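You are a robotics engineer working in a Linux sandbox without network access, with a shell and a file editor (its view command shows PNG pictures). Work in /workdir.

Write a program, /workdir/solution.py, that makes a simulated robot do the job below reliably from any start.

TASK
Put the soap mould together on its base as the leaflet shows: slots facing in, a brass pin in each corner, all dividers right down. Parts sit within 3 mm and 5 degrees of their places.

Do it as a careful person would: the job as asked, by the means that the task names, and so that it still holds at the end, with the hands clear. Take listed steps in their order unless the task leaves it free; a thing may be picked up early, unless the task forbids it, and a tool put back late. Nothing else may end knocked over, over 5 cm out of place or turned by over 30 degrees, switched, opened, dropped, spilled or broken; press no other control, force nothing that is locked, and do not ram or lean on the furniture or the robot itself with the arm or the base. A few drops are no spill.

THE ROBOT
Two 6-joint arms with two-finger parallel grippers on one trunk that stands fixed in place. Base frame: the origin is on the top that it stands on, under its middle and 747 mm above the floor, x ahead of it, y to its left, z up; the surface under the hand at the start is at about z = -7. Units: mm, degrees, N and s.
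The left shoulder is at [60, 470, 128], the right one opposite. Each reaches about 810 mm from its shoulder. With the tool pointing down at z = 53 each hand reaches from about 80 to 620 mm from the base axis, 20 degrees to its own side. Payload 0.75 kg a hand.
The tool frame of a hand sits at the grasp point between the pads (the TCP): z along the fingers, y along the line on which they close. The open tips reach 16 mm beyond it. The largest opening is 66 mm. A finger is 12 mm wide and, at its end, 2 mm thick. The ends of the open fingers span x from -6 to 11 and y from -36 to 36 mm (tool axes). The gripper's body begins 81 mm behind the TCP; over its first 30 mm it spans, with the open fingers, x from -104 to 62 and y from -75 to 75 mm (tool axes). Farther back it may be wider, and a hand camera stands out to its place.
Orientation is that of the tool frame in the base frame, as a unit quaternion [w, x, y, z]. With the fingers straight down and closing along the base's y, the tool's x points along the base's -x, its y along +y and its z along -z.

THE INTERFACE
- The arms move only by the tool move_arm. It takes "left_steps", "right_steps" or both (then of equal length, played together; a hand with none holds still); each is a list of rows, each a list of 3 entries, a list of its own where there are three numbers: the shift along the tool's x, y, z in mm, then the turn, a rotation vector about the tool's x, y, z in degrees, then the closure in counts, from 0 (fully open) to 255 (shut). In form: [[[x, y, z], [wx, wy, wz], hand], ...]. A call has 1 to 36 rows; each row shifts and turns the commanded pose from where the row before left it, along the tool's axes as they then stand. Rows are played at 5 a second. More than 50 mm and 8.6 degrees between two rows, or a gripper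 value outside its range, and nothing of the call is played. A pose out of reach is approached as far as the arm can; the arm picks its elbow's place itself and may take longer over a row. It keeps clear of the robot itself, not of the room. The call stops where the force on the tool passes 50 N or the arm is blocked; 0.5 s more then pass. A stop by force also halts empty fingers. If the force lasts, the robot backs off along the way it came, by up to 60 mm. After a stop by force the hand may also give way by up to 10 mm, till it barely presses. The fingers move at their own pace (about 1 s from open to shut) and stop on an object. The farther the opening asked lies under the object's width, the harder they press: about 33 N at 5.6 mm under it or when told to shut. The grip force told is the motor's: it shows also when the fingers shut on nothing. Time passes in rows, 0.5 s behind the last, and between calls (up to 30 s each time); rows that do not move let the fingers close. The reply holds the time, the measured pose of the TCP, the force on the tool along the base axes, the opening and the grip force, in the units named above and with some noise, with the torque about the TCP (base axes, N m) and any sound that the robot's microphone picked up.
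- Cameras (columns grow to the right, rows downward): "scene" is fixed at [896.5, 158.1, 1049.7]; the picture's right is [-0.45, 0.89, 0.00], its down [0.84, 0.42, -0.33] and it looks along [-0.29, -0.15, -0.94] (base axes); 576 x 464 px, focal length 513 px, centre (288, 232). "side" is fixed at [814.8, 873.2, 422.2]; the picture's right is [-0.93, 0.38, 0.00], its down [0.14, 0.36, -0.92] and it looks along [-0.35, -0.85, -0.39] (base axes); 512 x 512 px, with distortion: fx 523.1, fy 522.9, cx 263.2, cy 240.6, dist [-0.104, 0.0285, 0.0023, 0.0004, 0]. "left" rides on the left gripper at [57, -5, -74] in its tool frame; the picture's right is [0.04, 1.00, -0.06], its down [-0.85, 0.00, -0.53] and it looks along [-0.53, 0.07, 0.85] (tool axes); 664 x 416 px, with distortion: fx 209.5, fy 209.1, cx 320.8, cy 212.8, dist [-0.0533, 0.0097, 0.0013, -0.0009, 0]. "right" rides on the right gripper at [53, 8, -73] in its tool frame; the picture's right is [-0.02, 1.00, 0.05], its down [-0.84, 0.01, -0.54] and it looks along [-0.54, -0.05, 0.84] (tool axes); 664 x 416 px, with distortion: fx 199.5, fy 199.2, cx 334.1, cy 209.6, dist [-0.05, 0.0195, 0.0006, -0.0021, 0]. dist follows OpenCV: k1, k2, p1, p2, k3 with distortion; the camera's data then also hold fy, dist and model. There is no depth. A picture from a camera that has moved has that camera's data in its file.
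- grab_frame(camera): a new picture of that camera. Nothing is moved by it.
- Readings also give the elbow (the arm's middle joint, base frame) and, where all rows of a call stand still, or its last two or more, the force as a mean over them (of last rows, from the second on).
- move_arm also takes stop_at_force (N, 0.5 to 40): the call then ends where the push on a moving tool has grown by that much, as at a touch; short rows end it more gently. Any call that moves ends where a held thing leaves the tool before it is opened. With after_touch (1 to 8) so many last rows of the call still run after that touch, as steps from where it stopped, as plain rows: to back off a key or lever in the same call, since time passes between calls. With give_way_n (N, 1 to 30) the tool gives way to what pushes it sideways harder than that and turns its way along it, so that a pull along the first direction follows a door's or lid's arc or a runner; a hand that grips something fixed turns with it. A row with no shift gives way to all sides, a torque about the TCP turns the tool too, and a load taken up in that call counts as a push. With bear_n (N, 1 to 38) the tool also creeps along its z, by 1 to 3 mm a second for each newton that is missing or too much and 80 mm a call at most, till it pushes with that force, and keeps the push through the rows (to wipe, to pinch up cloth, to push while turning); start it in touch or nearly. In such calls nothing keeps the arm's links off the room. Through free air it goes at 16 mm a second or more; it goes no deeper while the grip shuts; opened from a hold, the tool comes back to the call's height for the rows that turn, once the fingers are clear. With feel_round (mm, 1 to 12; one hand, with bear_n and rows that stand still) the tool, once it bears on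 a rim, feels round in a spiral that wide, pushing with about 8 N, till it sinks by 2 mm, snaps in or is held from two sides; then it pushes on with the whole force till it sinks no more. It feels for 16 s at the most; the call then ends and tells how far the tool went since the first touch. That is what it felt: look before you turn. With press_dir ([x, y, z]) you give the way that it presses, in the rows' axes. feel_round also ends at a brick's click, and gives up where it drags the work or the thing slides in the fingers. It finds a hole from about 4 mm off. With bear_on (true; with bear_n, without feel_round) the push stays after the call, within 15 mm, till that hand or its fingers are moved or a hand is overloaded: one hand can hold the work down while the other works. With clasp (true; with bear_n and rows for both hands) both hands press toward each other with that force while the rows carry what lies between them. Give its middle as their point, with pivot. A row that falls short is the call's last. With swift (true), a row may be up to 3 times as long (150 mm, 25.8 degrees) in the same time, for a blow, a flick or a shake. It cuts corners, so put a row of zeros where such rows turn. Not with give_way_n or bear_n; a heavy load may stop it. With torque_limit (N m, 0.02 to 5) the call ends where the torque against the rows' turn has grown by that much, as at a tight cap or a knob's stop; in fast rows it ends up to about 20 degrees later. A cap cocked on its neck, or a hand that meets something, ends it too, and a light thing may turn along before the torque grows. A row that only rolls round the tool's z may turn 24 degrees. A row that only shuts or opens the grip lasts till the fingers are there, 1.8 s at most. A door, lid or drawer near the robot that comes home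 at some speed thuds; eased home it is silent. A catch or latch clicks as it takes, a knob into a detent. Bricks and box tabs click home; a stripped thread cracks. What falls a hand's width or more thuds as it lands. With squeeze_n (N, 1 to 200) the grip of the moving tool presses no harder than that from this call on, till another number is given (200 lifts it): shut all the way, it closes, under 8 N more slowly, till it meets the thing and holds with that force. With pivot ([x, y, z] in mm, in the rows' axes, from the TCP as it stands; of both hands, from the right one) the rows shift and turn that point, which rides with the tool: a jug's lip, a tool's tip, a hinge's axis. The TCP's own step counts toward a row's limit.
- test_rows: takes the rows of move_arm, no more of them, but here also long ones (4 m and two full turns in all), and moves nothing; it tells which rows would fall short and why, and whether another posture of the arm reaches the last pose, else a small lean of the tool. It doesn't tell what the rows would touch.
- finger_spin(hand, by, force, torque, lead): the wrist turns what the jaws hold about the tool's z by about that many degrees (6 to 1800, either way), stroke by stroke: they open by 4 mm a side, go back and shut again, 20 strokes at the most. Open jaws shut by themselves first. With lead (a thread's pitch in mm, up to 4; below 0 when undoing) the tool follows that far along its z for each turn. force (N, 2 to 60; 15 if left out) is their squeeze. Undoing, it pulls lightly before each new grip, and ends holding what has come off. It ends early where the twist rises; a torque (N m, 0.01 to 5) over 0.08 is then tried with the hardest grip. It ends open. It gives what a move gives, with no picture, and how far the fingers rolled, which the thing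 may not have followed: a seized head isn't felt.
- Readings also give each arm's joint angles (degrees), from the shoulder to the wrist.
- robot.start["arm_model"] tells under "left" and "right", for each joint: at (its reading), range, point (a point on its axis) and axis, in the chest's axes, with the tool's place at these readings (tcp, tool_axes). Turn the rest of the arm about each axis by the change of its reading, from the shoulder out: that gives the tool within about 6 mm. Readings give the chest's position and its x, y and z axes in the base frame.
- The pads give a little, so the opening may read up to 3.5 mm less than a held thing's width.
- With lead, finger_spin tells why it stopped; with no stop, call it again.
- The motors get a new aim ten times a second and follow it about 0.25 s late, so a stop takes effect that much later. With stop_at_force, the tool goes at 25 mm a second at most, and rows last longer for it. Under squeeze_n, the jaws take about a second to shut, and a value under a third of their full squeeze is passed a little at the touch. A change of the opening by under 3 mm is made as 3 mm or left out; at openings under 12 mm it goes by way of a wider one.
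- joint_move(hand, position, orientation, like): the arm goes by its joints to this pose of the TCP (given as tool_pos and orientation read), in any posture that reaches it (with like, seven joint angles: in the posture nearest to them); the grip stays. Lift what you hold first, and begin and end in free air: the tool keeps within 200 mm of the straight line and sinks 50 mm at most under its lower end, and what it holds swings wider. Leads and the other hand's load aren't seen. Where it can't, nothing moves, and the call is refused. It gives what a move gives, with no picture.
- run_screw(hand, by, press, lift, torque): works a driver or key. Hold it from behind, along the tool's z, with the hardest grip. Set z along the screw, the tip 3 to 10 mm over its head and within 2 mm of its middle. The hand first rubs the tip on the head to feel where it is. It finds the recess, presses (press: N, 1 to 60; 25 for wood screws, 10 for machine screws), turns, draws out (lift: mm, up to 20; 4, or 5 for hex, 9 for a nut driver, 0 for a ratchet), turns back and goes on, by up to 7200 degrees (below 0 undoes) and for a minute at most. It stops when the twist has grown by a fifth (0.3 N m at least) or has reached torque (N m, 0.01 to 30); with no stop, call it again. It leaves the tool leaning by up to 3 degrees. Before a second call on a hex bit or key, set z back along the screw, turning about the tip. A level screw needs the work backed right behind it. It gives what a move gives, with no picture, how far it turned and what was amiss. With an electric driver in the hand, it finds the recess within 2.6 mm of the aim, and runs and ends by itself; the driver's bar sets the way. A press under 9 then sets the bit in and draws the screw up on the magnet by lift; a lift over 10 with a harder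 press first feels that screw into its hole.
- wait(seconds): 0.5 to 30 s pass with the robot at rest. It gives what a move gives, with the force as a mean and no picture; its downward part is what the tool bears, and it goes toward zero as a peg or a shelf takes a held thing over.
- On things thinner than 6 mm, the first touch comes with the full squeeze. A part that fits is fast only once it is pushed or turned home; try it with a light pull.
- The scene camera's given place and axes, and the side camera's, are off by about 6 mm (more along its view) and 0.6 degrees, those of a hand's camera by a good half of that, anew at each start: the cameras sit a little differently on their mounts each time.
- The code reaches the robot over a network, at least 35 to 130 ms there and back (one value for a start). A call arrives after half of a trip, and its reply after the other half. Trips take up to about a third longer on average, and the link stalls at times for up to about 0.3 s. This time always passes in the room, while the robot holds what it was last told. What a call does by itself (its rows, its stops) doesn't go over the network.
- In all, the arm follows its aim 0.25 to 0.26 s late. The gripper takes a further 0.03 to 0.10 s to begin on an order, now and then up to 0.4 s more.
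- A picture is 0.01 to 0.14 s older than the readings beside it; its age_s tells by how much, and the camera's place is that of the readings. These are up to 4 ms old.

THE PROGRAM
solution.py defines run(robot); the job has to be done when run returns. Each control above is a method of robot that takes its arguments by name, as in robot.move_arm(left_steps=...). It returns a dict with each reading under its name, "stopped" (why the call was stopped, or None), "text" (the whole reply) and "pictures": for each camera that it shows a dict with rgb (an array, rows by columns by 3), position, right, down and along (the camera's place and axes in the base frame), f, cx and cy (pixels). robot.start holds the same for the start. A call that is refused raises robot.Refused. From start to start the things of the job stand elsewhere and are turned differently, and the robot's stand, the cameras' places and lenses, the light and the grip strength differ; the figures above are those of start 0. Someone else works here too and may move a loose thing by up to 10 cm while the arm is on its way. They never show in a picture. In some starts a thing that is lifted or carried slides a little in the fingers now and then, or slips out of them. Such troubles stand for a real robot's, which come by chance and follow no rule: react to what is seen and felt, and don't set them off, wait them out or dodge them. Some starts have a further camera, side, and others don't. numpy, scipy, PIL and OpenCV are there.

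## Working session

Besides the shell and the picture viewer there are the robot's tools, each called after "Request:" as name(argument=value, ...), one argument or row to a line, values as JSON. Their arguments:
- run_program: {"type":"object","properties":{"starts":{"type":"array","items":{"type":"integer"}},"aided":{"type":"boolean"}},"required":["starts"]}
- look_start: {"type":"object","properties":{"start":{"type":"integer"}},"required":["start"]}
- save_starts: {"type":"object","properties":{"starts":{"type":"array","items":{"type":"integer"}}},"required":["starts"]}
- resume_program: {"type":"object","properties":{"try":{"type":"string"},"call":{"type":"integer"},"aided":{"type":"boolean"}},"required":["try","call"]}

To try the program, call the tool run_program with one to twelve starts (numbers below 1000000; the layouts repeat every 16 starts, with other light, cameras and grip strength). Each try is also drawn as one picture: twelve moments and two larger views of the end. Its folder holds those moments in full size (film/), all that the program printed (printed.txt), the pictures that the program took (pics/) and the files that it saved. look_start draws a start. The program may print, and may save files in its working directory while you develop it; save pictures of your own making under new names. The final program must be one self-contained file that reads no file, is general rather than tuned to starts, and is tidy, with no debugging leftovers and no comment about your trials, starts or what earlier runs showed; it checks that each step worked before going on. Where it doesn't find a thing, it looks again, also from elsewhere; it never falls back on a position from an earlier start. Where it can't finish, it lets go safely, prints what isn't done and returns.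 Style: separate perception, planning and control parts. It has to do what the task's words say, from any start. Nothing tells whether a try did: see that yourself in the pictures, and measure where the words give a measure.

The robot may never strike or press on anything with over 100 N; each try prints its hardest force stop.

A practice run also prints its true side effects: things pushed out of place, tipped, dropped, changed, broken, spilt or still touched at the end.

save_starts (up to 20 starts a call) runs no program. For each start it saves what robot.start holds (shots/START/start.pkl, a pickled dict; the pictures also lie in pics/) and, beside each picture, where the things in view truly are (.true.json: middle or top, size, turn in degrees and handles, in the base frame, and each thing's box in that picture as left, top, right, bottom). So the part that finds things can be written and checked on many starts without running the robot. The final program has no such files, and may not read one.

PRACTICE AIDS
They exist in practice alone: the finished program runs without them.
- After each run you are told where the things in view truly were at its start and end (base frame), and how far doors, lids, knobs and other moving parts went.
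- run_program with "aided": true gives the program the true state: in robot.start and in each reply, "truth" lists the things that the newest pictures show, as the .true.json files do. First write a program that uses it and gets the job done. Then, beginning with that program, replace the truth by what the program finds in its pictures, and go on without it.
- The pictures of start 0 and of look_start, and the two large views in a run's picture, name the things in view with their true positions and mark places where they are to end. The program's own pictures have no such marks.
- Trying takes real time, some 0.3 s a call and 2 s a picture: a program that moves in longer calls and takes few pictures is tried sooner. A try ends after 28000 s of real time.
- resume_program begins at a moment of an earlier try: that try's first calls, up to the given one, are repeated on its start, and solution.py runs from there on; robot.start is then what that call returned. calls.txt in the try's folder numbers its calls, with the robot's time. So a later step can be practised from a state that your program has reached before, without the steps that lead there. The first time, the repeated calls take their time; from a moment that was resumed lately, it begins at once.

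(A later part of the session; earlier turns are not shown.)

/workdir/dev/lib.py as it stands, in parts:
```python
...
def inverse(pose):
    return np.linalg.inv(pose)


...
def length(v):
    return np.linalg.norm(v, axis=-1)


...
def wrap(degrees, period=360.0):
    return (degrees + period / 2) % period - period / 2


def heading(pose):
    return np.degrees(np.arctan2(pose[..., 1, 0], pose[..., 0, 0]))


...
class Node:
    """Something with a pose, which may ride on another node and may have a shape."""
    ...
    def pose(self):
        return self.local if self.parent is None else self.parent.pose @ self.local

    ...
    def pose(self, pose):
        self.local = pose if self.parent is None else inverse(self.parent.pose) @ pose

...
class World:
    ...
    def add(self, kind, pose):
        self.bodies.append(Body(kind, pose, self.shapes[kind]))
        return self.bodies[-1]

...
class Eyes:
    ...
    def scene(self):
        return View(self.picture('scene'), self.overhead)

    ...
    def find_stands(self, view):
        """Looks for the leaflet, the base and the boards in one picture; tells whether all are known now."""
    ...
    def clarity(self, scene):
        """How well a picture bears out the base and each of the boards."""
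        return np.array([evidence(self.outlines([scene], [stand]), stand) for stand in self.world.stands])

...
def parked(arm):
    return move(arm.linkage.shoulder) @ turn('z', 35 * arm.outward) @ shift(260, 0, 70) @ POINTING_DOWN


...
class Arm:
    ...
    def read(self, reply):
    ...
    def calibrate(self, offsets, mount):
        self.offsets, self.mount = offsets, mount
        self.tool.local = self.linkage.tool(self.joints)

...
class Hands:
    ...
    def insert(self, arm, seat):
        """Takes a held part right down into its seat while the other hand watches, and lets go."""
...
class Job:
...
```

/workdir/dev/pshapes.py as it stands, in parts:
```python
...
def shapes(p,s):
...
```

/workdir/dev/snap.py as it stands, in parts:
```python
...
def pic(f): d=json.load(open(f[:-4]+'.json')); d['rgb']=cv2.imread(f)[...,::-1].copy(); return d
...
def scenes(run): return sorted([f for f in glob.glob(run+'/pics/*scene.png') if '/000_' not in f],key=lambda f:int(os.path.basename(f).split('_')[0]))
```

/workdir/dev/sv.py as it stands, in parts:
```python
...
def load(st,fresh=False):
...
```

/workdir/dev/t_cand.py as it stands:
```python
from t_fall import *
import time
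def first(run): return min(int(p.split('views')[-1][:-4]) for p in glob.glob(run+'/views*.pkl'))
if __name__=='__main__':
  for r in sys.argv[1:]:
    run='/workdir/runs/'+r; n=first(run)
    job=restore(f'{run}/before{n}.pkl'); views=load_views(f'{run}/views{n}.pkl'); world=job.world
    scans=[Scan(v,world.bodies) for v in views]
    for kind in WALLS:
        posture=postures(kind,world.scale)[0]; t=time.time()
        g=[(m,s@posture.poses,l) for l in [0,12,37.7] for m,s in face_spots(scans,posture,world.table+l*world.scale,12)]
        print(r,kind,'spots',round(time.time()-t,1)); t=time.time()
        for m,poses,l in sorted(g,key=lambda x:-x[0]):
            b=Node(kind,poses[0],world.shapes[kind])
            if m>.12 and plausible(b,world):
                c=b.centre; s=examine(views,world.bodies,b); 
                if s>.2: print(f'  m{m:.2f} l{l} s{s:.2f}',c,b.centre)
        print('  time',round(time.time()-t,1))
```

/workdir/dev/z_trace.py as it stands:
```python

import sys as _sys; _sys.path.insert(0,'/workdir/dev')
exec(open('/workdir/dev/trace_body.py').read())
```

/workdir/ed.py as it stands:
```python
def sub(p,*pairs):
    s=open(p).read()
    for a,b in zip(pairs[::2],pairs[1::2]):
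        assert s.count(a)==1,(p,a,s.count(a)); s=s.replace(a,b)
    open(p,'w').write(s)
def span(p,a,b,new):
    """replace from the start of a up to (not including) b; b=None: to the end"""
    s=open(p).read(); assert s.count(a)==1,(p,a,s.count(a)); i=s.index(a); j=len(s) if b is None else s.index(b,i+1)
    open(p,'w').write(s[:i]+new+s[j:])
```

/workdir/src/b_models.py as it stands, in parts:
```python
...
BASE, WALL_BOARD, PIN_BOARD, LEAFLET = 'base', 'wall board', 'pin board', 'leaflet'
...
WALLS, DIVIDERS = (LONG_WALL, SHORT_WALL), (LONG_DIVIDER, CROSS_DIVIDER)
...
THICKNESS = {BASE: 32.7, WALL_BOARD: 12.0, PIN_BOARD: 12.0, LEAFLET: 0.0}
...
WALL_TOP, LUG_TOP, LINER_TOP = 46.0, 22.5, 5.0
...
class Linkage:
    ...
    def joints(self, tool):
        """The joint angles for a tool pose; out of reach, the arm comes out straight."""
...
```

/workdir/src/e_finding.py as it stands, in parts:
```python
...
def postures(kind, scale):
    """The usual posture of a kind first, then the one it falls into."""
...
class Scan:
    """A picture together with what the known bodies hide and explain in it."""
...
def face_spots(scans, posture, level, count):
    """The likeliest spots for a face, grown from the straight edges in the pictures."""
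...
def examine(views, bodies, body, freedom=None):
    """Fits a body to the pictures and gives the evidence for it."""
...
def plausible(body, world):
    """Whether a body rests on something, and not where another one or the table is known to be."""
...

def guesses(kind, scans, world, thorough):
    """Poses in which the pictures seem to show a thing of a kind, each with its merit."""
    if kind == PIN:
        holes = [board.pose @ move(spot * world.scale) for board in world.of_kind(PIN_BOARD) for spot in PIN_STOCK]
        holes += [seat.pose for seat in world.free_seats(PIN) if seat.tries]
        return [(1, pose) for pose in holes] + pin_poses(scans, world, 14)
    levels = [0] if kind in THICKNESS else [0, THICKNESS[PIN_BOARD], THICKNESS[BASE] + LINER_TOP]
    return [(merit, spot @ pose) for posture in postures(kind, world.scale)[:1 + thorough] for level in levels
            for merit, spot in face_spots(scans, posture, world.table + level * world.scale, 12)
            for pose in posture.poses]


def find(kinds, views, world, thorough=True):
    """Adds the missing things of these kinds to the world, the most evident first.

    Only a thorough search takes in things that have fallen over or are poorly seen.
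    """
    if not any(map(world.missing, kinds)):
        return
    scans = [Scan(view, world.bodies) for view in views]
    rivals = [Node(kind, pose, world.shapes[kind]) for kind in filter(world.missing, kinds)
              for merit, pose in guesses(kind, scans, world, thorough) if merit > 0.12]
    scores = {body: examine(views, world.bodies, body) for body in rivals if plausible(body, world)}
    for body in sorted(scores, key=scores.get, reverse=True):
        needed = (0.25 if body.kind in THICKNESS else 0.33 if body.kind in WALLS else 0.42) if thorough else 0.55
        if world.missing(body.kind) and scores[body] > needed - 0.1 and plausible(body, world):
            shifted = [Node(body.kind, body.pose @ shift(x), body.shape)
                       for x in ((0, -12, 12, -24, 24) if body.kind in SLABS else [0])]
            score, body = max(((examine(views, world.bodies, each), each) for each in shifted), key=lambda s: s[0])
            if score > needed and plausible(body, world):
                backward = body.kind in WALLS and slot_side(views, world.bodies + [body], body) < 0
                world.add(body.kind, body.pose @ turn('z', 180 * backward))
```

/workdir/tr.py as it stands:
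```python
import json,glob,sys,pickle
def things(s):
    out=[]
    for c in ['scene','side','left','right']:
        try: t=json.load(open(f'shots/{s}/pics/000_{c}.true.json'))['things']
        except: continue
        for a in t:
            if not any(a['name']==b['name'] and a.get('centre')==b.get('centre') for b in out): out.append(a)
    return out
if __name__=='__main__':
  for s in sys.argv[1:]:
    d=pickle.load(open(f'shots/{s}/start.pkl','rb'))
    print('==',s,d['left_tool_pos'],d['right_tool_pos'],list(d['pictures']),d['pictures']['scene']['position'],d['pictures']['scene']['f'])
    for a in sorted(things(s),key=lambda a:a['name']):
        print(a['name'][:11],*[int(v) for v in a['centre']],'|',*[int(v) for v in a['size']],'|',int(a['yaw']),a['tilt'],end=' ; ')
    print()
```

```bash
cd /workdir && cat src/c_vision.py
```

```text
# ======================================================================================================
# Perception: fitting the models' edges to pictures
# ======================================================================================================

# Typical colour of each material: on a face that looks up, and on a side.
PALETTE = np.array([[(226, 186, 135), (140, 105, 68)], [(238, 236, 236), (165, 162, 160)],
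                    [(78, 104, 136), (44, 58, 76)], [(120, 72, 64), (70, 38, 32)],
                    [(215, 165, 68), (140, 105, 38)], [(42, 32, 26), (42, 32, 26)],
                    [(42, 40, 40), (42, 40, 40)], [(175, 165, 152), (165, 155, 142)],
                    [(185, 155, 110), (185, 155, 110)]], np.float32)


def tone(rgb):
    """Log brightness and two log colour ratios: steps in them do not depend on exposure or cast."""
    log = np.log(np.asarray(rgb, np.float32) + 14)
    return log @ np.array([[1 / 3, 1.8, 0], [1 / 3, -1.8, -1.5], [1 / 3, 0, 1.5]], np.float32)


def likeness(step, expected):
    """How well a tone step across an edge agrees with the expected one, from 0 to 1."""
    size = np.sqrt((expected ** 2).sum(-1)) + 1e-3
    along = (step * expected).sum(-1) / size
    across = np.maximum((step ** 2).sum(-1) - along ** 2, 0)
    strength = np.clip(along / (0.08 + 0.5 * size), 0, 1)
    return strength ** 2 * np.exp(-across / (2 * (0.06 + 0.42 * np.abs(along)) ** 2))


def lookup(image, pixels):
    if not len(pixels):
        return np.zeros(pixels.shape[:-1] + image.shape[2:], image.dtype)
    flat = np.ascontiguousarray(pixels, np.float32).reshape(len(pixels), -1, 2)
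    sample = partial(cv2.remap, image, map2=None, interpolation=cv2.INTER_LINEAR, borderMode=cv2.BORDER_REPLICATE)
    return in_batches(sample, flat, 30000).reshape(pixels.shape[:-1] + image.shape[2:])


class Node:
    """Something with a pose, which may ride on another node and may have a shape."""

    def __init__(self, kind, pose, shape=None, parent=None):
        self.kind, self.shape, self.parent = kind, shape, parent
        self.pose = pose

    @property
    def pose(self):
        return self.local if self.parent is None else self.parent.pose @ self.local

    @pose.setter
    def pose(self, pose):
        self.local = pose if self.parent is None else inverse(self.parent.pose) @ pose

    @property
    def centre(self):
        return self.pose[:3, 3] if self.shape is None else apply(self.pose, self.shape.centre)

    def ride_on(self, parent):
        pose = self.pose
        self.parent = parent
        self.pose = pose

    def follows(self, other):
        return self is other or (self.parent is not None and self.parent.follows(other))


class Freedom:
    """How far a node may be from where it is believed to be: six spreads, in a frame of choice."""

    def __init__(self, node, spread, axes=None):
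        self.node, self.spread = node, np.array(spread, float)
        axes = frame(node.pose[:3, :3], node.centre) if axes is None else axes
        self.offset = inverse(node.pose) @ axes
        self.restart(node.local)

    def restart(self, local):
        self.start = local
        self.set(np.zeros(6))

    def set(self, twist):
        self.twist = twist
        self.node.local = self.start @ self.offset @ from_twist(twist) @ inverse(self.offset)

    def motion(self, points):
        """How the points move with each of the six freedoms."""
        axes = self.node.pose @ self.offset
        directions = axes[:3, :3].T
        swing = np.cross(directions[None], (points - axes[:3, 3])[:, None]) * np.pi / 180
        return np.concatenate([np.broadcast_to(directions, swing.shape), swing], 1)


def camera_pose(picture):
    axes = np.array([picture['right'], picture['down'], picture['along']], float).T
    return frame(Rotation.from_matrix(axes).as_matrix(), picture['position'])


class View:
    """A picture, its lens and the node of its camera."""

    def __init__(self, picture, camera):
        self.camera, self.arm = camera, None
        self.rgb = cv2.GaussianBlur(np.asarray(picture['rgb'], np.float32), (0, 0), 0.6)
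        self.tone = tone(self.rgb)
        self.size = np.array(self.rgb.shape[1::-1])
        self.focal = np.array([picture['f'], picture.get('fy', picture['f'])])
        self.middle = np.array([picture['cx'], picture['cy']]) - 0.5
        self.lens = np.array(picture.get('dist', np.zeros(5)), float)
        self.blind = np.zeros(self.rgb.shape[:2], np.uint8)

    def distort(self, flat):
        k1, k2, p1, p2, k3 = self.lens
        x, y = flat[..., 0], flat[..., 1]
        r = np.minimum(x * x + y * y, 5.0)
        gain = 1 + r * (k1 + r * (k2 + r * k3))
        return np.stack([x * gain + 2 * p1 * x * y + p2 * (r + 2 * x * x),
                         y * gain + 2 * p2 * x * y + p1 * (r + 2 * y * y)], -1) * self.focal + self.middle

    def project(self, points):
        local = apply(inverse(self.camera.pose), points)
        flat = np.clip(local[..., :2] / np.maximum(local[..., 2:], 1e-3), -5, 5)
        return self.distort(flat)

    def rays(self, pixels):
        flat = (pixels - self.middle) / self.focal
        for _ in range(8):
            flat = flat + (pixels - self.distort(flat)) / self.focal * 0.8
        return unit(np.c_[flat, np.ones(len(flat))] @ self.camera.pose[:3, :3].T)

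    def on_level(self, pixels, height):
        rays = self.rays(np.asarray(pixels, float))
        return self.eye + rays * (height - self.eye[2]) / np.minimum(rays[:, 2:], -1e-3)

    def sees(self, pixels):
        inside = ((pixels > 3) & (pixels < self.size - 4)).all(-1)
        index = np.clip(pixels, 0, self.size - 1).astype(int)
        return inside & (self.blind[index[..., 1], index[..., 0]] == 0)

    @property
    def eye(self):
        return self.camera.pose[:3, 3]

    @cached_property
    def segments(self):
        """The ends of the straight edges in brightness and in blueness."""
        planes = self.rgb.mean(2), np.clip(150 + 90 * self.tone[..., 2], 0, 255)
        found = [cv2.createLineSegmentDetector().detect(plane.astype(np.uint8))[0] for plane in planes]
        ends = np.vstack([np.zeros((0, 2, 2))] + [f.reshape(-1, 2, 2) for f in found if f is not None])
        return ends[self.sees(ends.mean(1)) & (length(ends[:, 1] - ends[:, 0]) > 12)].reshape(-1, 2)


class HandView(View):
    """A picture from a hand's camera, with the state of the arm that took it."""

    def __init__(self, picture, arm):
        super().__init__(picture, Node('camera', np.eye(4), parent=arm.root))
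        self.arm, self.reading, self.width = arm, arm.reading, arm.width
        self.place()

    def place(self):
        """Puts the camera where the arm's calibration has it, and masks the fingers."""
        tool = self.arm.root.pose @ self.arm.linkage.tool(self.reading + self.arm.offsets)
        self.camera.pose = tool @ self.arm.mount
        self.blind[:] = 0
        for solid in whole_fingers(self.width):
            pixels = self.project(apply(tool, solid.corners))
            cv2.fillConvexPoly(self.blind, cv2.convexHull(pixels.round().astype(np.int32)), 1)
        self.blind = cv2.dilate(self.blind, np.ones((7, 7), np.uint8))


def cast(bodies, eye, rays):
    """Depth, body index, material and face normal of what each ray meets first."""
    depth, index = np.full(len(rays), np.inf), np.full(len(rays), -1)
    material, normal = np.full(len(rays), TABLE), np.tile(UP, (len(rays), 1))
    for k, body in enumerate(bodies):
        pose = body.pose
        origin = apply(inverse(pose), eye)
        hit, t, stuff, face = body.shape.seen_from(origin).cast(origin, rays @ pose[:3, :3])
        nearer = t < depth[hit]
        hit = hit[nearer]
        depth[hit], index[hit], material[hit] = t[nearer], k, stuff[nearer]
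        normal[hit] = face[nearer] @ pose[:3, :3].T
    return depth, index, material, normal


def palette_in(view, bodies):
    """The materials' tones at this picture's exposure, with the table's taken from the picture."""
    grid = np.mgrid[8:view.size[0]:16, 8:view.size[1]:16].reshape(2, -1).T.astype(float)
    grid = grid[view.sees(grid)]
    _, _, material, normal = cast(bodies, view.eye, view.rays(grid))
    seen = lookup(view.rgb, grid)
    known = np.isin(material, (BLUE, RED, WOOD)) & (normal[:, 2] > 0.6)
    gain = np.median(seen[known].sum(1) / PALETTE[material[known], 0].sum(1)) if known.sum() > 10 else 1.0
    colours = np.minimum(PALETTE * np.clip(gain, 0.6, 1.8), 255)
    stands = np.reshape([body.centre for body in bodies if body.kind in THICKNESS], (-1, 1, 3))
    table = (material == TABLE) & (length(view.on_level(grid, 0) - stands) < 215).any(0)
    if table.sum() > 10:
        colours[TABLE] = 0.95 * np.median(seen[table], 0)
    return tone(colours)


class Outline:
    """Points on the bodies' visible edges in one view, with the tone step expected across each."""

    def __init__(self, view, bodies, wanted=None, spacing=4.0):
        self.view, self.bodies = view, bodies
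        found = [self._sample(view, body, k, spacing) for k, body in enumerate(bodies)
                 if wanted is None or body in wanted]
        points, tangents, owner = (np.concatenate(a) for a in zip(*found))
        sight = points - view.eye
        distance = np.linalg.norm(sight, axis=1)
        side = unit(np.cross(sight, tangents)) * distance[:, None] / view.focal[0]
        rays = unit(np.concatenate([sight + k * side for k in (-1.2, 1.2, -0.1, 0.1)]))
        depth, index, material, normal = (a.reshape((4, len(points)) + a.shape[1:])
                                          for a in cast(bodies, view.eye, rays))
        tones = palette_in(view, bodies)
        lit = np.clip(normal[..., 2:], 0, 1)
        shade = tones[material, 0] * lit + tones[material, 1] * (1 - lit)
        self.shiny = (material[:2] == BRASS).any(0)
        step = (shade[1] - shade[0]) * self.channels
        size = np.linalg.norm(step, axis=1)
        keep = (depth[2:].min(0) > distance - 2.5) & (index[2:] == owner).any(0) & (size > 0.12)
        keep &= ((shade[3] - shade[2]) * step).sum(1) > 0.5 * size ** 2
        self.points, self.side, self.owner, self.step = points, side, owner, step.astype(np.float32)
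        self.poses = [body.pose for body in bodies]
        self.restrict(keep)

    @staticmethod
    def _sample(view, body, index, spacing):
        pose = body.pose
        eye = apply(inverse(pose), view.eye)
        points, tangents, first, second = body.shape.seen_from(eye).edge_points
        sight = eye - points
        a, b = (sight * first).sum(1) > 0, (sight * second).sum(1) > 0
        shown = (a ^ b) | (a & ((first * second).sum(1) < 0.85))
        points, tangents = apply(pose, points[shown]), tangents[shown] @ pose[:3, :3].T
        pixels = view.project(points)
        run = length(view.project(points + tangents) - pixels) * view.sees(pixels)
        chosen = np.diff(np.floor(np.cumsum(run) / spacing), prepend=0) > 0
        return points[chosen], tangents[chosen], np.full(chosen.sum(), index)

    def __len__(self):
        return len(self.points)

    @property
    def channels(self):
        """The tones that count at each point. Brass may be of any brightness, but is always yellow."""
        return np.where(self.shiny[:, None], np.float32([0, 0, 1]), np.float32(1))

    def restrict(self, keep):
        self.points, self.side, self.owner, self.step, self.shiny = (
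            a[keep] for a in (self.points, self.side, self.owner, self.step, self.shiny))

    def of(self, body):
        return self.owner == self.bodies.index(body)

    def update(self):
        """Follows the bodies' present poses; gives the points' pixels and the edges' normals there."""
        for k, body in enumerate(self.bodies):
            mine, pose = self.owner == k, body.pose
            self.points[mine] = apply(pose @ inverse(self.poses[k]), self.points[mine])
            self.poses[k] = pose
        pixels = self.view.project(self.points)
        along = np.cross(self.side, unit(self.points - self.view.eye))
        tangent = unit(self.view.project(self.points + along) - pixels)
        return pixels, np.c_[-tangent[:, 1], tangent[:, 0]]

    def flow(self, freedom):
        """Pixels that each point moves for a unit of each of the six freedoms."""
        moved = np.array([body.follows(freedom.node) for body in self.bodies], float)[self.owner]
        moved -= self.view.camera.follows(freedom.node)
        flow, mine = np.zeros((len(self), 6, 2)), moved != 0
        points = self.points[mine][:, None]
        nudged = points + 0.01 * freedom.motion(self.points[mine]) * moved[mine, None, None]
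        flow[mine] = 100 * (self.view.project(nudged) - self.view.project(points))
        return flow

    def candidates(self, reach):
        """For each point, offsets along its normal where the picture has an edge, and their merit."""
        pixels, normals = self.update()
        offsets = np.arange(-reach - 2, reach + 2.1, 0.5)
        line = pixels[:, None] + offsets[:, None] * normals[:, None]
        tangent = (normals[:, ::-1] * [1, -1])[:, None]
        profile = sum(lookup(self.view.rgb, line + k * tangent) for k in (-1, 0, 1)) / 3
        tones = tone(profile) * self.channels[:, None]
        profile[self.shiny] = 100 * tones[self.shiny]
        merit = likeness(tones[:, 7:-1] - tones[:, 1:-7], self.step[:, None])
        slope = np.linalg.norm(profile[:, 2:] - profile[:, :-2], axis=2)
        before, here, after = slope[:, 2:-4], slope[:, 3:-3], slope[:, 4:-2]
        peak = (here >= before) & (here > after) & (here > 3)
        fine = 0.25 * (before - after) / np.minimum(before - 2 * here + after, -1e-6)
        return offsets[4:-4] + np.where(peak, fine, 0), merit * peak, normals

    def support(self):
        """For each point, how well the picture shows an edge right there."""
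        if not len(self):
            return np.zeros(0)
        offsets, merit, _ = self.candidates(2)
        return (np.minimum(merit * 2.5, 1) * np.exp(-(offsets / 1.5) ** 4)).max(1)


def search(outlines, freedom, reach=24, tries=1500):
    """Coarse search, within `reach` pixels, for the pose of one node that suits the pictures best."""
    rng = np.random.default_rng(0)
    cell, half = max(1.0, reach / 16), min(16, int(reach))
    size = 2 * half + 1
    grid = np.mgrid[-half:half + 1, -half:half + 1].reshape(2, -1).T[:, ::-1] * cell
    patches, flows = [], []
    for outline in outlines:
        pixels, normals = outline.update()
        flow = outline.flow(freedom)
        mine = rng.permutation(np.flatnonzero(flow.any((1, 2))))[:360 // len(outlines)]
        if len(mine):
            spots, probe = pixels[mine, None] + grid, normals[mine, None] * (0.5 + cell * 0.7)
            step = lookup(outline.view.tone, spots + probe) - lookup(outline.view.tone, spots - probe)
            step *= outline.channels[mine, None]
            patches.append(likeness(step, outline.step[mine, None]).reshape(-1, size, size))
            flows.append(flow[mine] / cell)
    if not patches:
        return
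    patches, flow = np.concatenate(patches), np.concatenate(flows).astype(np.float32)
    patches[:, [0, -1]] = patches[:, :, [0, -1]] = 0
    first = np.arange(len(flow)) * size * size
    trials = rng.normal(size=(tries, 6)) * freedom.spread
    for blur, shrink in ((2.5, 0.35), (1.6, 0.18), (1.0, 0.1), (0.6, 0.05), (0.5, 0.0)):
        trials[0] = freedom.twist
        smooth = cv2.GaussianBlur(patches.reshape(-1, size), (0, 0), blur).ravel() * (0.6 + blur * 0.7)
        moves = np.tensordot((trials - freedom.twist).astype(np.float32), flow, (1, 1))
        cells = np.clip(moves + half + 0.5, 0, size - 1).astype(np.int32)
        score = smooth[first + cells[..., 1] * size + cells[..., 0]].mean(1)
        score -= 0.003 * ((trials / freedom.spread) ** 2).sum(1)
        best = trials[np.argsort(-score)[:20]]
        jitter = rng.normal(size=(400, 6)) * np.where(rng.random((400, 6)) < 0.1, 1.0, shrink)
        trials = np.vstack([best[:1], best, np.repeat(best, 20, 0) + jitter * freedom.spread])
    freedom.set(best[0])


def refine(outlines, freedoms, widths=(2.5, 1.8, 1.2, 0.9, 0.7)):
    """Robust least squares on the edges; gives the covariance that remains."""
    spread = np.concatenate([f.spread for f in freedoms])
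    information = np.diag(spread ** -2)
    for width in widths:
        twist = np.concatenate([f.twist for f in freedoms])
        rows = []
        for outline in filter(len, outlines):
            offsets, merit, normals = outline.candidates(np.ceil(2.5 * width))
            slopes = np.hstack([np.einsum('nkc,nc->nk', outline.flow(f), normals) for f in freedoms])
            contrast = np.clip(np.linalg.norm(outline.step, axis=1) / 0.8, 0.2, 1)
            rows.append((offsets, merit, slopes, contrast))
        if not rows:
            break
        offsets, merit, slopes, contrast = (np.concatenate(a) for a in zip(*rows))
        change = np.zeros(len(spread))
        for _ in range(4):
            vote = merit * np.exp(-0.5 * ((offsets - (slopes @ change)[:, None]) / width) ** 2)
            pick = np.arange(len(vote)), vote.argmax(1)
            weight = contrast * vote[pick] / (vote[pick] + 0.15) / (1 + width ** 2)
            information = (slopes.T * weight) @ slopes + np.diag(spread ** -2)
            change = np.linalg.solve(information, slopes.T @ (weight * offsets[pick]) - twist / spread ** 2)
        for freedom, value in zip(freedoms, (twist + change).reshape(-1, 6)):
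            freedom.set(value)
    return np.linalg.inv(information)
```

```bash
cd /workdir/dev && cat truth.py | head -40; cat > t_fs.py <<'EOF'
# find_stands on the first parked scene picture of every start run so far
from snap import *
import types,time,re
from truth import things
def cases():
    seen={}
    for run in sorted(glob.glob('/workdir/runs/0[12]*_start*'))[::-1]:
        st=int(run.split('start')[1]); sc=scenes(run)
        if sc and st not in seen and int(os.path.basename(sc[0])[:3])<10 and int(os.path.basename(run)[:3]) not in(17,18,19,24): seen[st]=(run,sc[0])
    return sorted(seen.items())
def setup(st,f):
    s=st if os.path.exists(f'/workdir/shots/{st}') else st-16*(1+(st>71))-16*(st==62)
    start=pickle.load(open(f'/workdir/shots/{s}/start.pkl','rb')); p=pic(f); start['pictures']['scene']=p
    job=Job(types.SimpleNamespace(start=start))
    for a in job.arms: a.reading=a.linkage.joints(parked(a)); a.calibrate(np.zeros(6),a.given_mount)
    job.eyes.picture=lambda c:p
    T={a['name']:a for k in range(st%16,56,16) if os.path.exists(f'/workdir/shots/{k}') for a in things(k)}
    return job,{k:T.get(n) for k,n in((BASE,'soap mould base'),(WALL_BOARD,'mould wall board'),(PIN_BOARD,'divider board'))}
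if __name__=='__main__':
  for st,(run,f) in cases():
    if sys.argv[1:] and str(st) not in sys.argv[1:]: continue
    job,T=setup(st,f); t=time.time(); v=job.eyes.scene(); ok=job.eyes.find_stands(v); out=[]
    for b,c in zip(job.world.stands,job.eyes.clarity(v)):
        a=T[b.kind]; e=length(b.pose[:2,3]-a['centre'][:2]) if a else -1; out.append(f"{b.kind[0]} {e:4.0f} {c:.2f}"+(' BAD' if e>20 else '    '))
    print(st,ok,f'{job.world.scale:.2f}',' | '.join(out),f'{time.time()-t:.1f}s')
EOF
export OMP_NUM_THREADS=1 OPENBLAS_NUM_THREADS=1; python t_fs.py
```

```text
import sys; sys.path.insert(0,'/workdir'); sys.path.insert(0,'/workdir/src')
from a_geometry import *
from tr import things
KIND={'soap mould base':'base','long mould wall':'long wall','short mould wall':'short wall','long divider':'long divider','cross divider':'cross divider','brass corner pin':'pin','divider board':'pin board','mould wall board':'wall board'}
def truth_poses(T,s=None):
    if s is None: s=[a for a in T if a['name']=='soap mould base'][0]['size'][0]/300
    out=[]
    for a in T:
        k=KIND.get(a['name'])
        if not k: continue
        cz={'base':-14,'long wall':23,'short wall':23,'long divider':20.5,'cross divider':29.5,'pin':35.5,'pin board':8,'wall board':1}[k]
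        yaw=a['yaw']-(90 if 'board' in k else 0)
        R=turn('z',yaw)
        if k=='pin': R=R@turn('y',a['tilt'])
        out.append((k,shift(*a['centre'])@R@shift(0,0,-cz*s)))
    return s,out
3 True 0.95 b   -1 0.75     | w   -1 0.72     | p   -1 0.72     3.1s
4 True 1.05 b   -1 0.70     | w   -1 0.43     | p   -1 0.59     3.0s
9 True 0.95 b   -1 0.72     | w   -1 0.61     | p   -1 0.52     3.0s
16 True 1.08 b   -1 0.69     | w   -1 0.65     | p   -1 0.61     2.9s
17 True 0.98 b   -1 0.63     | w   -1 0.56     | p   -1 0.71     2.9s
18 True 1.05 b   -1 0.57     | w   -1 0.68     | p   -1 0.57     2.7s
19 True 0.95 b   -1 0.66     | w   -1 0.54     | p   -1 0.67     3.3s
20 True 1.05 b   -1 0.59     | w   -1 0.68     | p   -1 0.66     3.6s
21 True 0.98 b   -1 0.78     | w   -1 0.57     | p   -1 0.61     3.3s
22 True 0.98 b   -1 0.33     | w   -1 0.35     | p   -1 0.44     2.9s
23 True 0.98 b   -1 0.70     | w   -1 0.53     | p   -1 0.46     3.0s
24 False 0.93 w   -1 0.43     | p   -1 0.59     3.0s
25 True 0.95 b   -1 0.60     | w   -1 0.59     | p   -1 0.54     3.1s
26 True 0.98 b   -1 0.54     | w   -1 0.62     | p   -1 0.56     2.9s
27 True 0.98 b   -1 0.39     | w   -1 0.56     | p   -1 0.59     3.4s
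28 True 1.03 b   -1 0.29     | w   -1 0.56     | p   -1 0.54     2.8s
29 True 1.05 b   -1 0.74     | w   -1 0.52     | p   -1 0.55     3.0s
30 True 0.93 b   -1 0.28     | w   -1 0.54     | p   -1 0.60     3.3s
31 True 1.05 b   -1 0.77     | w   -1 0.75     | p   -1 0.62     3.1s
32 True 1.08 b   -1 0.53     | w   -1 0.61     | p   -1 0.58     2.9s
33 True 0.98 b   -1 0.32     | w   -1 0.61     | p   -1 0.63     3.5s
34 True 1.10 b   -1 0.57     | w   -1 0.65     | p   -1 0.58     3.0s
35 True 0.95 b   -1 0.63     | w   -1 0.60     | p   -1 0.69     3.4s
36 True 1.00 b   -1 0.44     | w   -1 0.44     | p   -1 0.45     2.9s
37 True 1.00 b   -1 0.80     | w   -1 0.70     | p   -1 0.60     2.7s
38 False 1.03 w   -1 0.50     | p   -1 0.64     3.3s
39 True 1.00 b   -1 0.74     | w   -1 0.62     | p   -1 0.61     2.8s
40 True 0.95 b   -1 0.66     | w   -1 0.76     | p   -1 0.71     2.9s
41 True 0.98 b   -1 0.70     | w   -1 0.58     | p   -1 0.59     3.3s
42 True 0.95 b   -1 0.48     | w   -1 0.63     | p   -1 0.56     3.0s
43 True 0.95 b   -1 0.63     | w   -1 0.65     | p   -1 0.69     3.1s
44 True 1.05 b   -1 0.63     | w   -1 0.60     | p   -1 0.66     3.0s
45 True 1.03 b   -1 0.52     | w   -1 0.43     | p   -1 0.59     3.0s
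47 True 1.03 b   -1 0.62     | w   -1 0.41     | p   -1 0.58     3.2s
59 True 0.98 b   -1 0.53     | w   -1 0.62     | p   -1 0.60     3.0s
62 True 0.95 b   -1 0.77     | w   -1 0.57     | p   -1 0.78     3.2s
```

```bash
cd /workdir && sed -i "s#f'shots/{s}/pics#f'/workdir/shots/{s}/pics#" tr.py && cd dev && export OMP_NUM_THREADS=1 OPENBLAS_NUM_THREADS=1; python t_fs.py
```

```text
3 True 0.95 b    9 0.75     | w   -1 0.72     | p    9 0.72     3.0s
4 True 1.05 b    3 0.70     | w    9 0.43     | p    4 0.59     2.9s
9 True 0.95 b    9 0.72     | w    7 0.61     | p   11 0.52     2.9s
16 True 1.08 b    4 0.69     | w   -1 0.65     | p    5 0.61     3.0s
17 True 0.98 b    9 0.63     | w   -1 0.56     | p    5 0.71     2.8s
18 True 1.05 b   13 0.57     | w   67 0.68 BAD | p   -1 0.57     2.8s
19 True 0.95 b   10 0.66     | w   -1 0.54     | p   10 0.67     3.4s
20 True 1.05 b    6 0.59     | w   82 0.68 BAD | p    7 0.66     3.4s
21 True 0.98 b    4 0.78     | w    4 0.57     | p    5 0.61     3.2s
22 True 0.98 b   14 0.33     | w   60 0.35 BAD | p   12 0.44     2.8s
23 True 0.98 b    7 0.70     | w   -1 0.53     | p    9 0.46     3.0s
24 False 0.93 w   60 0.43 BAD | p   12 0.59     3.2s
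25 True 0.95 b   14 0.60     | w   54 0.59 BAD | p   13 0.54     3.1s
26 True 0.98 b   14 0.54     | w   55 0.62 BAD | p   -1 0.56     3.0s
27 True 0.98 b   13 0.39     | w   11 0.56     | p    6 0.59     3.5s
28 True 1.03 b   72 0.29 BAD | w    8 0.56     | p   14 0.54     2.8s
29 True 1.05 b    6 0.74     | w   10 0.52     | p    3 0.55     3.1s
30 True 0.93 b   59 0.28 BAD | w   -1 0.54     | p    9 0.60     3.5s
31 True 1.05 b   18 0.77     | w   -1 0.75     | p   17 0.62     3.3s
32 True 1.08 b    5 0.53     | w   -1 0.61     | p    9 0.58     3.3s
33 True 0.98 b   58 0.32 BAD | w   -1 0.61     | p    9 0.63     3.7s
34 True 1.10 b   10 0.57     | w   67 0.65 BAD | p   -1 0.58     2.9s
35 True 0.95 b    8 0.63     | w   -1 0.60     | p   10 0.69     3.7s
36 True 1.00 b   14 0.44     | w   87 0.44 BAD | p   11 0.45     3.2s
37 True 1.00 b   20 0.80 BAD | w   34 0.70 BAD | p   20 0.60 BAD 2.9s
38 False 1.03 w    3 0.50     | p    7 0.64     3.6s
39 True 1.00 b   10 0.74     | w   -1 0.62     | p   10 0.61     3.1s
40 True 0.95 b    4 0.66     | w   19 0.76     | p    6 0.71     3.3s
41 True 0.98 b   13 0.70     | w   12 0.58     | p   12 0.59     3.6s
42 True 0.95 b   18 0.48     | w   70 0.63 BAD | p   -1 0.56     3.2s
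43 True 0.95 b    8 0.63     | w   82 0.65 BAD | p    7 0.69     3.5s
44 True 1.05 b   12 0.63     | w   13 0.60     | p   13 0.66     3.3s
45 True 1.03 b    9 0.52     | w    7 0.43     | p   12 0.59     3.4s
47 True 1.03 b   21 0.62 BAD | w   -1 0.41     | p   19 0.58     3.4s
59 True 0.98 b    7 0.53     | w   14 0.62     | p    3 0.60     3.3s
62 True 0.95 b   10 0.77     | w   -1 0.57     | p   12 0.78     3.2s
```

```bash
cd /workdir && grep -n "^def find(" -A26 runs/025_start33/solution.py; grep -n "def find_stands" -A14 runs/025_start33/solution.py
```

```text
1209:def find(kind, count, views, world, fallen=False):
1210-    """Up to so many further things of a kind, which are added to the world."""
1211-    scans = [Scan(view, world.bodies) for view in views]
1212-    if kind == PIN:
1213-        holes = [board.pose @ move(spot * world.scale) for board in world.of_kind(PIN_BOARD) for spot in PIN_STOCK]
1214-        holes += [seat.pose for seat in world.free_seats(PIN) if seat.tries]
1215-        guesses = [(1, [pose]) for pose in holes] + pin_poses(scans, world, 14)
1216-    else:
1217-        posture = postures(kind, world.scale)[fallen]
1218-        levels = [0] if kind in THICKNESS else [0, THICKNESS[PIN_BOARD], THICKNESS[BASE] + LINER_TOP]
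1219-        guesses = [(merit, spot @ posture.poses) for level in levels
1220-                   for merit, spot in face_spots(scans, posture, world.table + level * world.scale, 12)]
1221-    found, failures, needed = [], 0, 0.25 if kind in THICKNESS else 0.33 if kind in WALLS else 0.42
1222-    for merit, poses in sorted(guesses, key=lambda guess: -guess[0]):
1223-        if len(found) == count or failures > 12 or merit < 0.12:
1224-            break
1225-        rivals = [Node(kind, pose, world.shapes[kind]) for pose in poses]
1226-        rivals = [rival for rival in rivals if plausible(rival, world)]
1227-        if rivals:
1228-            scores = [examine(views, world.bodies, rival) for rival in rivals]
1229-            body = rivals[int(np.argmax(scores))]
1230-            if max(scores) > needed and plausible(body, world):
1231-                backward = kind in WALLS and slot_side(views, world.bodies + [body], body) < 0
1232-                found.append(world.add(kind, body.pose @ turn('z', 180 * backward)))
1233-            else:
1234-                failures += 1
1235-    return found
1495:    def find_stands(self, view):
1496-        """Looks for the leaflet, the base and the boards in one picture; tells whether all are known now."""
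1497-        world = self.world
1498-        if not world.of_kind(LEAFLET):
1499-            self.find_leaflet(view)
1500-        if not world.of_kind(BASE):
1501-            world.resize(rough_scale([view], world.table))
1502-        for kind in (BASE, WALL_BOARD, PIN_BOARD):
1503-            if not world.of_kind(kind):
1504-                find(kind, 1, [view], world)
1505-        return all(map(world.of_kind, THICKNESS))
1506-
1507-    def clarity(self, scene):
1508-        """How well a picture bears out the base and each of the boards."""
1509-        return np.array([evidence(self.outlines([scene], [stand]), stand) for stand in self.world.stands])
```

```bash
cd /workdir && cat > /tmp/e2.py <<'EOF'
import sys; sys.path.insert(0,'/workdir')
from ed import *
p='src/e_finding.py'
sub(p,'''def guesses(kind, scans, world, thorough):
    """Poses in which the pictures seem to show a thing of a kind, each with its merit."""''',
'''def find_stand(kind, view, world):
    """Adds the base or a board to the world, where a picture shows its plain face best."""
    posture = postures(kind, world.scale)[0]
    for merit, spot in face_spots([Scan(view, world.bodies)], posture, world.table, 12):
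        rivals = [Node(kind, pose, world.shapes[kind]) for pose in spot @ posture.poses if merit > 0.12]
        scores = {body: examine([view], world.bodies, body) for body in rivals if plausible(body, world)}
        if scores and max(scores.values()) > 0.25:
            world.add(kind, max(scores, key=scores.get).pose)
            return


def guesses(kind, scans, world, thorough):
    """Poses in which the pictures seem to show a part of a kind, each with its merit."""''',
"    levels = [0] if kind in THICKNESS else [0, THICKNESS[PIN_BOARD], THICKNESS[BASE] + LINER_TOP]","    levels = 0, THICKNESS[PIN_BOARD], THICKNESS[BASE] + LINER_TOP",
'''    """Adds the missing things of these kinds to the world, the most evident first.

    Only a thorough search takes in things that''','''    """Adds the missing parts of these kinds to the world, the most evident first.

    Only a thorough search takes in parts that''',
"(0.25 if body.kind in THICKNESS else 0.33 if body.kind in WALLS else 0.42)","(0.33 if body.kind in WALLS else 0.42)")
sub('src/f_world2.py',"""        for kind in (BASE, WALL_BOARD, PIN_BOARD):
            find([kind], [view], world)""","""        for kind in filter(world.missing, (BASE, WALL_BOARD, PIN_BOARD)):
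            find_stand(kind, view, world)""")
EOF
python /tmp/e2.py && python build.py dev/z_trace.py && cd dev && export OMP_NUM_THREADS=1 OPENBLAS_NUM_THREADS=1; cat >> t_fs.py <<'EOF'
EOF
python - <<'EOF'
import re
s=open('/workdir/dev/t_fs.py').read()
s=s.replace("if __name__=='__main__':","M={}\n_fs=lib.face_spots\ndef fs(sc,p,l,c):\n    r=_fs(sc,p,l,c); M[p.kind]=[m for m,_ in r][:2]; return r\nlib.face_spots=fs\nif __name__=='__main__':").replace("{c:.2f}\"+","{c:.2f} m {M[b.kind][0]:.2f} {M[b.kind][1]:.2f}\"+").replace("e>20","e>25")
open('/workdir/dev/t_fs.py','w').write(s)
EOF
python t_fs.py
```

```text
3 True 0.95 b    9 0.71 m 1.00 0.38     | w   -1 0.35 m 0.62 0.54     | p    9 0.69 m 0.79 0.56     2.1s
4 True 1.05 b    4 0.74 m 1.00 0.44     | w    9 0.43 m 0.62 0.56     | p    4 0.59 m 0.85 0.53     2.1s
9 True 0.95 b    9 0.72 m 1.00 0.48     | w    7 0.58 m 0.66 0.56     | p   11 0.52 m 0.83 0.55     2.0s
16 True 1.08 b    4 0.74 m 1.00 0.45     | w   -1 0.57 m 0.66 0.59     | p    5 0.60 m 0.86 0.56     2.0s
17 True 0.98 b    9 0.63 m 1.00 0.50     | w   -1 0.33 m 0.67 0.62     | p    6 0.70 m 0.91 0.59     2.0s
18 True 1.05 b   13 0.59 m 1.00 0.42     | w   10 0.34 m 0.53 0.50     | p   -1 0.57 m 0.74 0.52     1.9s
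19 True 0.95 b    9 0.60 m 1.00 0.47     | w   -1 0.54 m 0.62 0.57     | p   10 0.67 m 0.88 0.53     2.0s
20 True 1.05 b    5 0.61 m 1.00 0.47     | w    3 0.57 m 0.66 0.56     | p    7 0.63 m 0.79 0.59     2.0s
21 True 0.98 b    4 0.77 m 1.00 0.42     | w    5 0.57 m 0.65 0.57     | p    5 0.60 m 0.73 0.53     2.1s
22 True 0.98 b   13 0.34 m 1.00 0.40     | w   11 0.28 m 0.56 0.54     | p   12 0.44 m 0.79 0.51     2.0s
23 True 0.98 b    7 0.72 m 1.00 0.40     | w   -1 0.53 m 0.60 0.57     | p    9 0.44 m 0.85 0.49     2.0s
24 True 0.93 b   10 0.70 m 0.97 0.37     | w   11 0.39 m 0.39 0.39     | p   13 0.60 m 0.57 0.37     1.9s
25 True 0.95 b   14 0.72 m 1.00 0.46     | w   16 0.54 m 0.62 0.60     | p   13 0.54 m 0.80 0.53     2.0s
26 True 0.98 b   13 0.63 m 1.00 0.51     | w   19 0.47 m 0.56 0.51     | p   -1 0.55 m 0.79 0.56     1.9s
27 True 0.98 b    7 0.63 m 1.00 0.40     | w   11 0.55 m 0.53 0.49     | p    5 0.58 m 0.65 0.46     2.1s
28 True 1.03 b   13 0.58 m 1.00 0.41     | w    9 0.56 m 0.57 0.49     | p   15 0.58 m 0.66 0.55     2.1s
29 True 1.05 b    6 0.72 m 1.00 0.61     | w   10 0.51 m 0.69 0.64     | p    4 0.57 m 0.93 0.71     2.1s
30 True 0.93 b    5 0.63 m 1.00 0.47     | w   -1 0.53 m 0.55 0.46     | p    8 0.61 m 0.88 0.50     2.1s
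31 True 1.05 b   18 0.77 m 1.00 0.39     | w   -1 0.34 m 0.63 0.55     | p   18 0.63 m 0.80 0.58     2.1s
32 True 1.08 b    5 0.54 m 1.00 0.58     | w   -1 0.61 m 0.71 0.63     | p    9 0.57 m 0.82 0.57     2.2s
33 True 0.98 b    9 0.71 m 1.00 0.45     | w   -1 0.58 m 0.69 0.61     | p    9 0.62 m 0.90 0.56     2.1s
34 True 1.10 b    9 0.56 m 1.00 0.45     | w   17 0.40 m 0.55 0.48     | p   -1 0.60 m 0.69 0.57     2.1s
35 True 0.95 b    7 0.66 m 0.99 0.45     | w   -1 0.39 m 0.62 0.57     | p   10 0.71 m 0.90 0.50     2.1s
36 True 1.00 b   14 0.47 m 1.00 0.43     | w   27 0.51 m 0.52 0.51 BAD | p   11 0.44 m 0.83 0.50     1.9s
37 True 1.00 b   19 0.79 m 1.00 0.42     | w   19 0.60 m 0.60 0.56     | p   20 0.58 m 0.73 0.63     2.0s
38 True 1.03 b    5 0.60 m 0.99 0.46     | w    3 0.51 m 0.63 0.59     | p    7 0.61 m 0.88 0.61     2.0s
39 True 1.00 b   10 0.73 m 1.00 0.52     | w   -1 0.62 m 0.62 0.58     | p   10 0.61 m 0.75 0.54     2.0s
40 True 0.95 b    4 0.66 m 1.00 0.44     | w    6 0.57 m 0.64 0.58     | p    6 0.70 m 0.90 0.54     2.0s
41 True 0.98 b   12 0.69 m 1.00 0.49     | w   11 0.58 m 0.64 0.56     | p   12 0.61 m 0.82 0.55     2.1s
42 True 0.95 b   18 0.52 m 1.00 0.42     | w   14 0.55 m 0.55 0.51     | p   -1 0.57 m 0.85 0.54     1.9s
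43 True 0.95 b    8 0.62 m 1.00 0.51     | w   11 0.56 m 0.66 0.57     | p    7 0.64 m 0.92 0.62     2.1s
44 True 1.05 b   13 0.63 m 1.00 0.42     | w   13 0.59 m 0.67 0.58     | p   13 0.64 m 0.82 0.61     2.0s
45 True 1.03 b   10 0.51 m 0.99 0.48     | w    7 0.43 m 0.58 0.56     | p   13 0.53 m 0.86 0.49     2.0s
47 True 1.03 b   22 0.57 m 0.99 0.50     | w   -1 0.41 m 0.54 0.43     | p   19 0.61 m 0.70 0.46     2.0s
59 True 0.98 b    8 0.52 m 1.00 0.45     | w   14 0.61 m 0.63 0.58     | p    3 0.60 m 0.77 0.55     2.1s
62 True 0.95 b   10 0.77 m 1.00 0.49     | w   -1 0.57 m 0.58 0.55     | p   12 0.78 m 0.84 0.51     1.9s
```

```bash
cd /workdir/dev && export OMP_NUM_THREADS=1 OPENBLAS_NUM_THREADS=1; cat t_find.py; cat > t_fs2.py <<'EOF'
from t_fs import *
import t_fs
R={}
def fs(sc,p,l,c):
    r=t_fs._fs(sc,p,l,c); R[p.kind]=r; return r
lib.face_spots=fs
for st,(run,f) in cases():
    job,T=setup(st,f); v=job.eyes.scene(); ok=job.eyes.find_stands(v)
    ld=[a for a in things(st%16 if st%16 not in(6,14) else st%16+16) if a['name']=='long mould wall'][0]; yaw=ld['yaw']
    P0=R[WALL_BOARD][0][1]
    print(st,*[f"{m:.2f} {wrap(heading(P)-yaw,180):4.0f} {(inverse(P0)@P)[:2,3].round()} |" for m,P in R[WALL_BOARD][:3]])
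EOF
python t_fs2.py
```

```text
# re-runs the survey's finder on saved views; prints differences from what the run found
from t_cand import *
import re
for run in sys.argv[1:]:
    if not glob.glob(run+'/views*.pkl'): continue
    n=first(run); job=restore(f'{run}/before{n}.pkl'); views=load_views(f'{run}/views{n}.pkl'); w=job.world; t=time.time()
    job.eyes.find_missing(views)
    old=[(k,np.array(list(map(float,c.split(','))))) for k,c in re.findall(r'(\w\w)\(([-\d,]+);',next(l for l in open(run+'/log.txt') if 'known:' in l))]
    odd=[]
    for b in w.of_kind(*SEATS):
        k=b.kind[0]+b.kind.split()[-1][0]; d=min([length(c-b.centre) for kk,c in old if kk==k]+[999])
        if d>3: odd.append(f'{k}{b.centre} d{d:.0f}')
    ev=[(b.kind[0]+b.kind.split()[-1][0],examine(views,[x for x in w.bodies if x is not b],b)) for b in w.of_kind(*SEATS)]
    print(run[-11:],f'{time.time()-t:.0f}s','missing',[k for k in SEATS if w.missing(k)],odd,' '.join(f'{k}{e*100:.0f}' for k,e in ev),'slots',' '.join(f'{slot_side(views,w.bodies,b):.2f}' for b in w.of_kind(*WALLS)),flush=True)
3 0.62   -0 [0.0 0.0] | 0.54   -1 [ -0.0 -77.0] | 0.52   -1 [ -0.0 -31.0] |
4 0.62   -0 [-0.0  0.0] | 0.56  -80 [-115.0  594.0] | 0.55  -81 [-97.0 599.0] |
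9 0.66   -0 [0.0 0.0] | 0.56   83 [  -8.0 -549.0] | 0.55   -0 [  1.0 -74.0] |
16 0.66   -1 [0.0 0.0] | 0.59   -1 [-1.0 85.0] | 0.58   -1 [-1.0 31.0] |
17 0.67    0 [0.0 0.0] | 0.62    1 [  0.0 -77.0] | 0.61    0 [ -1.0 -32.0] |
18 0.53   -0 [0.0 0.0] | 0.50   -0 [-1.0 82.0] | 0.46   87 [-69.0 565.0] |
19 0.62    0 [0.0 0.0] | 0.57  -74 [ 149.0 -593.0] | 0.56    1 [  0.0 -78.0] |
20 0.66   -1 [0.0 0.0] | 0.56   -0 [  0.0 -85.0] | 0.54   -1 [  0.0 -32.0] |
21 0.65   -0 [0.0 0.0] | 0.57   -1 [-0.0 28.0] | 0.54    1 [-2.0 76.0] |
22 0.56   -1 [-0.0 -0.0] | 0.54    0 [-2.0 71.0] | 0.52  -86 [-82.0 635.0] |
23 0.60    0 [-0.0  0.0] | 0.57  -80 [ 145.0 -594.0] | 0.55  -81 [ 132.0 -520.0] |
24 0.39   -0 [0.0 0.0] | 0.39  -73 [-205.0  616.0] | 0.33    0 [-2.0 70.0] |
25 0.62    1 [0.0 0.0] | 0.60   -0 [ 1.0 26.0] | 0.54    0 [-1.0 74.0] |
26 0.56    0 [-0.0  0.0] | 0.51  -74 [-17.0 545.0] | 0.48  -72 [-49.0 620.0] |
27 0.53   -1 [0.0 0.0] | 0.49   77 [ 97.0 617.0] | 0.44   -1 [  0.0 104.0] |
28 0.57   -0 [-0.0 -0.0] | 0.49   -1 [ 0.0 79.0] | 0.48  -62 [-313.0  456.0] |
29 0.69    0 [ 0.0 -0.0] | 0.64    1 [ 0.0 85.0] | 0.63    1 [-0.0 36.0] |
30 0.55    0 [0.0 0.0] | 0.46   79 [139.0 592.0] | 0.46   81 [123.0 595.0] |
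31 0.63   -0 [0.0 0.0] | 0.55    0 [-0.0 35.0] | 0.53   -0 [-0.0 85.0] |
32 0.71   -1 [0.0 0.0] | 0.63   -1 [-1.0 31.0] | 0.62   -0 [-1.0 85.0] |
33 0.69    0 [0.0 0.0] | 0.61   -0 [ -1.0 -77.0] | 0.57   -0 [ -0.0 -31.0] |
34 0.55   -1 [-0.0  0.0] | 0.48   -0 [  0.0 -88.0] | 0.47   83 [  72.0 -573.0] |
35 0.62    0 [-0.0  0.0] | 0.57    0 [-0.0 77.0] | 0.56  -74 [-152.0  595.0] |
36 0.52   -1 [-0.0  0.0] | 0.51  -82 [ 119.0 -671.0] | 0.50  -83 [ 107.0 -593.0] |
37 0.60   -1 [0.0 0.0] | 0.56   71 [123.0 516.0] | 0.55   -0 [-0.0 35.0] |
38 0.63   -0 [0.0 0.0] | 0.59    0 [  0.0 -85.0] | 0.57  -87 [  60.0 -558.0] |
39 0.62   -0 [ 0.0 -0.0] | 0.58   -0 [-0.0 31.0] | 0.56   -0 [-0.0 80.0] |
40 0.64   -1 [0.0 0.0] | 0.58  -73 [-204.0  620.0] | 0.58   -1 [-0.0 28.0] |
41 0.64    0 [-0.0  0.0] | 0.56   -0 [ -0.0 -78.0] | 0.55    0 [ -0.0 -30.0] |
42 0.55    1 [-0.0  0.0] | 0.51  -73 [  15.0 -530.0] | 0.50  -72 [  38.0 -608.0] |
43 0.66    0 [-0.0 -0.0] | 0.57   78 [ -95.0 -596.0] | 0.56   -0 [  0.0 -99.0] |
44 0.67   -1 [ 0.0 -0.0] | 0.58  -63 [-321.0  456.0] | 0.58  -62 [-302.0  465.0] |
45 0.58    1 [-0.0  0.0] | 0.56    0 [ 0.0 82.0] | 0.53  -84 [ -4.0 629.0] |
47 0.54    1 [0.0 0.0] | 0.43  -87 [  88.0 -669.0] | 0.43  -88 [  85.0 -584.0] |
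59 0.63    0 [0.0 0.0] | 0.58    0 [  0.0 -32.0] | 0.55    0 [ -1.0 -78.0] |
62 0.58   -1 [0.0 0.0] | 0.55   80 [123.0 603.0] | 0.55   -1 [-0.0 77.0] |
```

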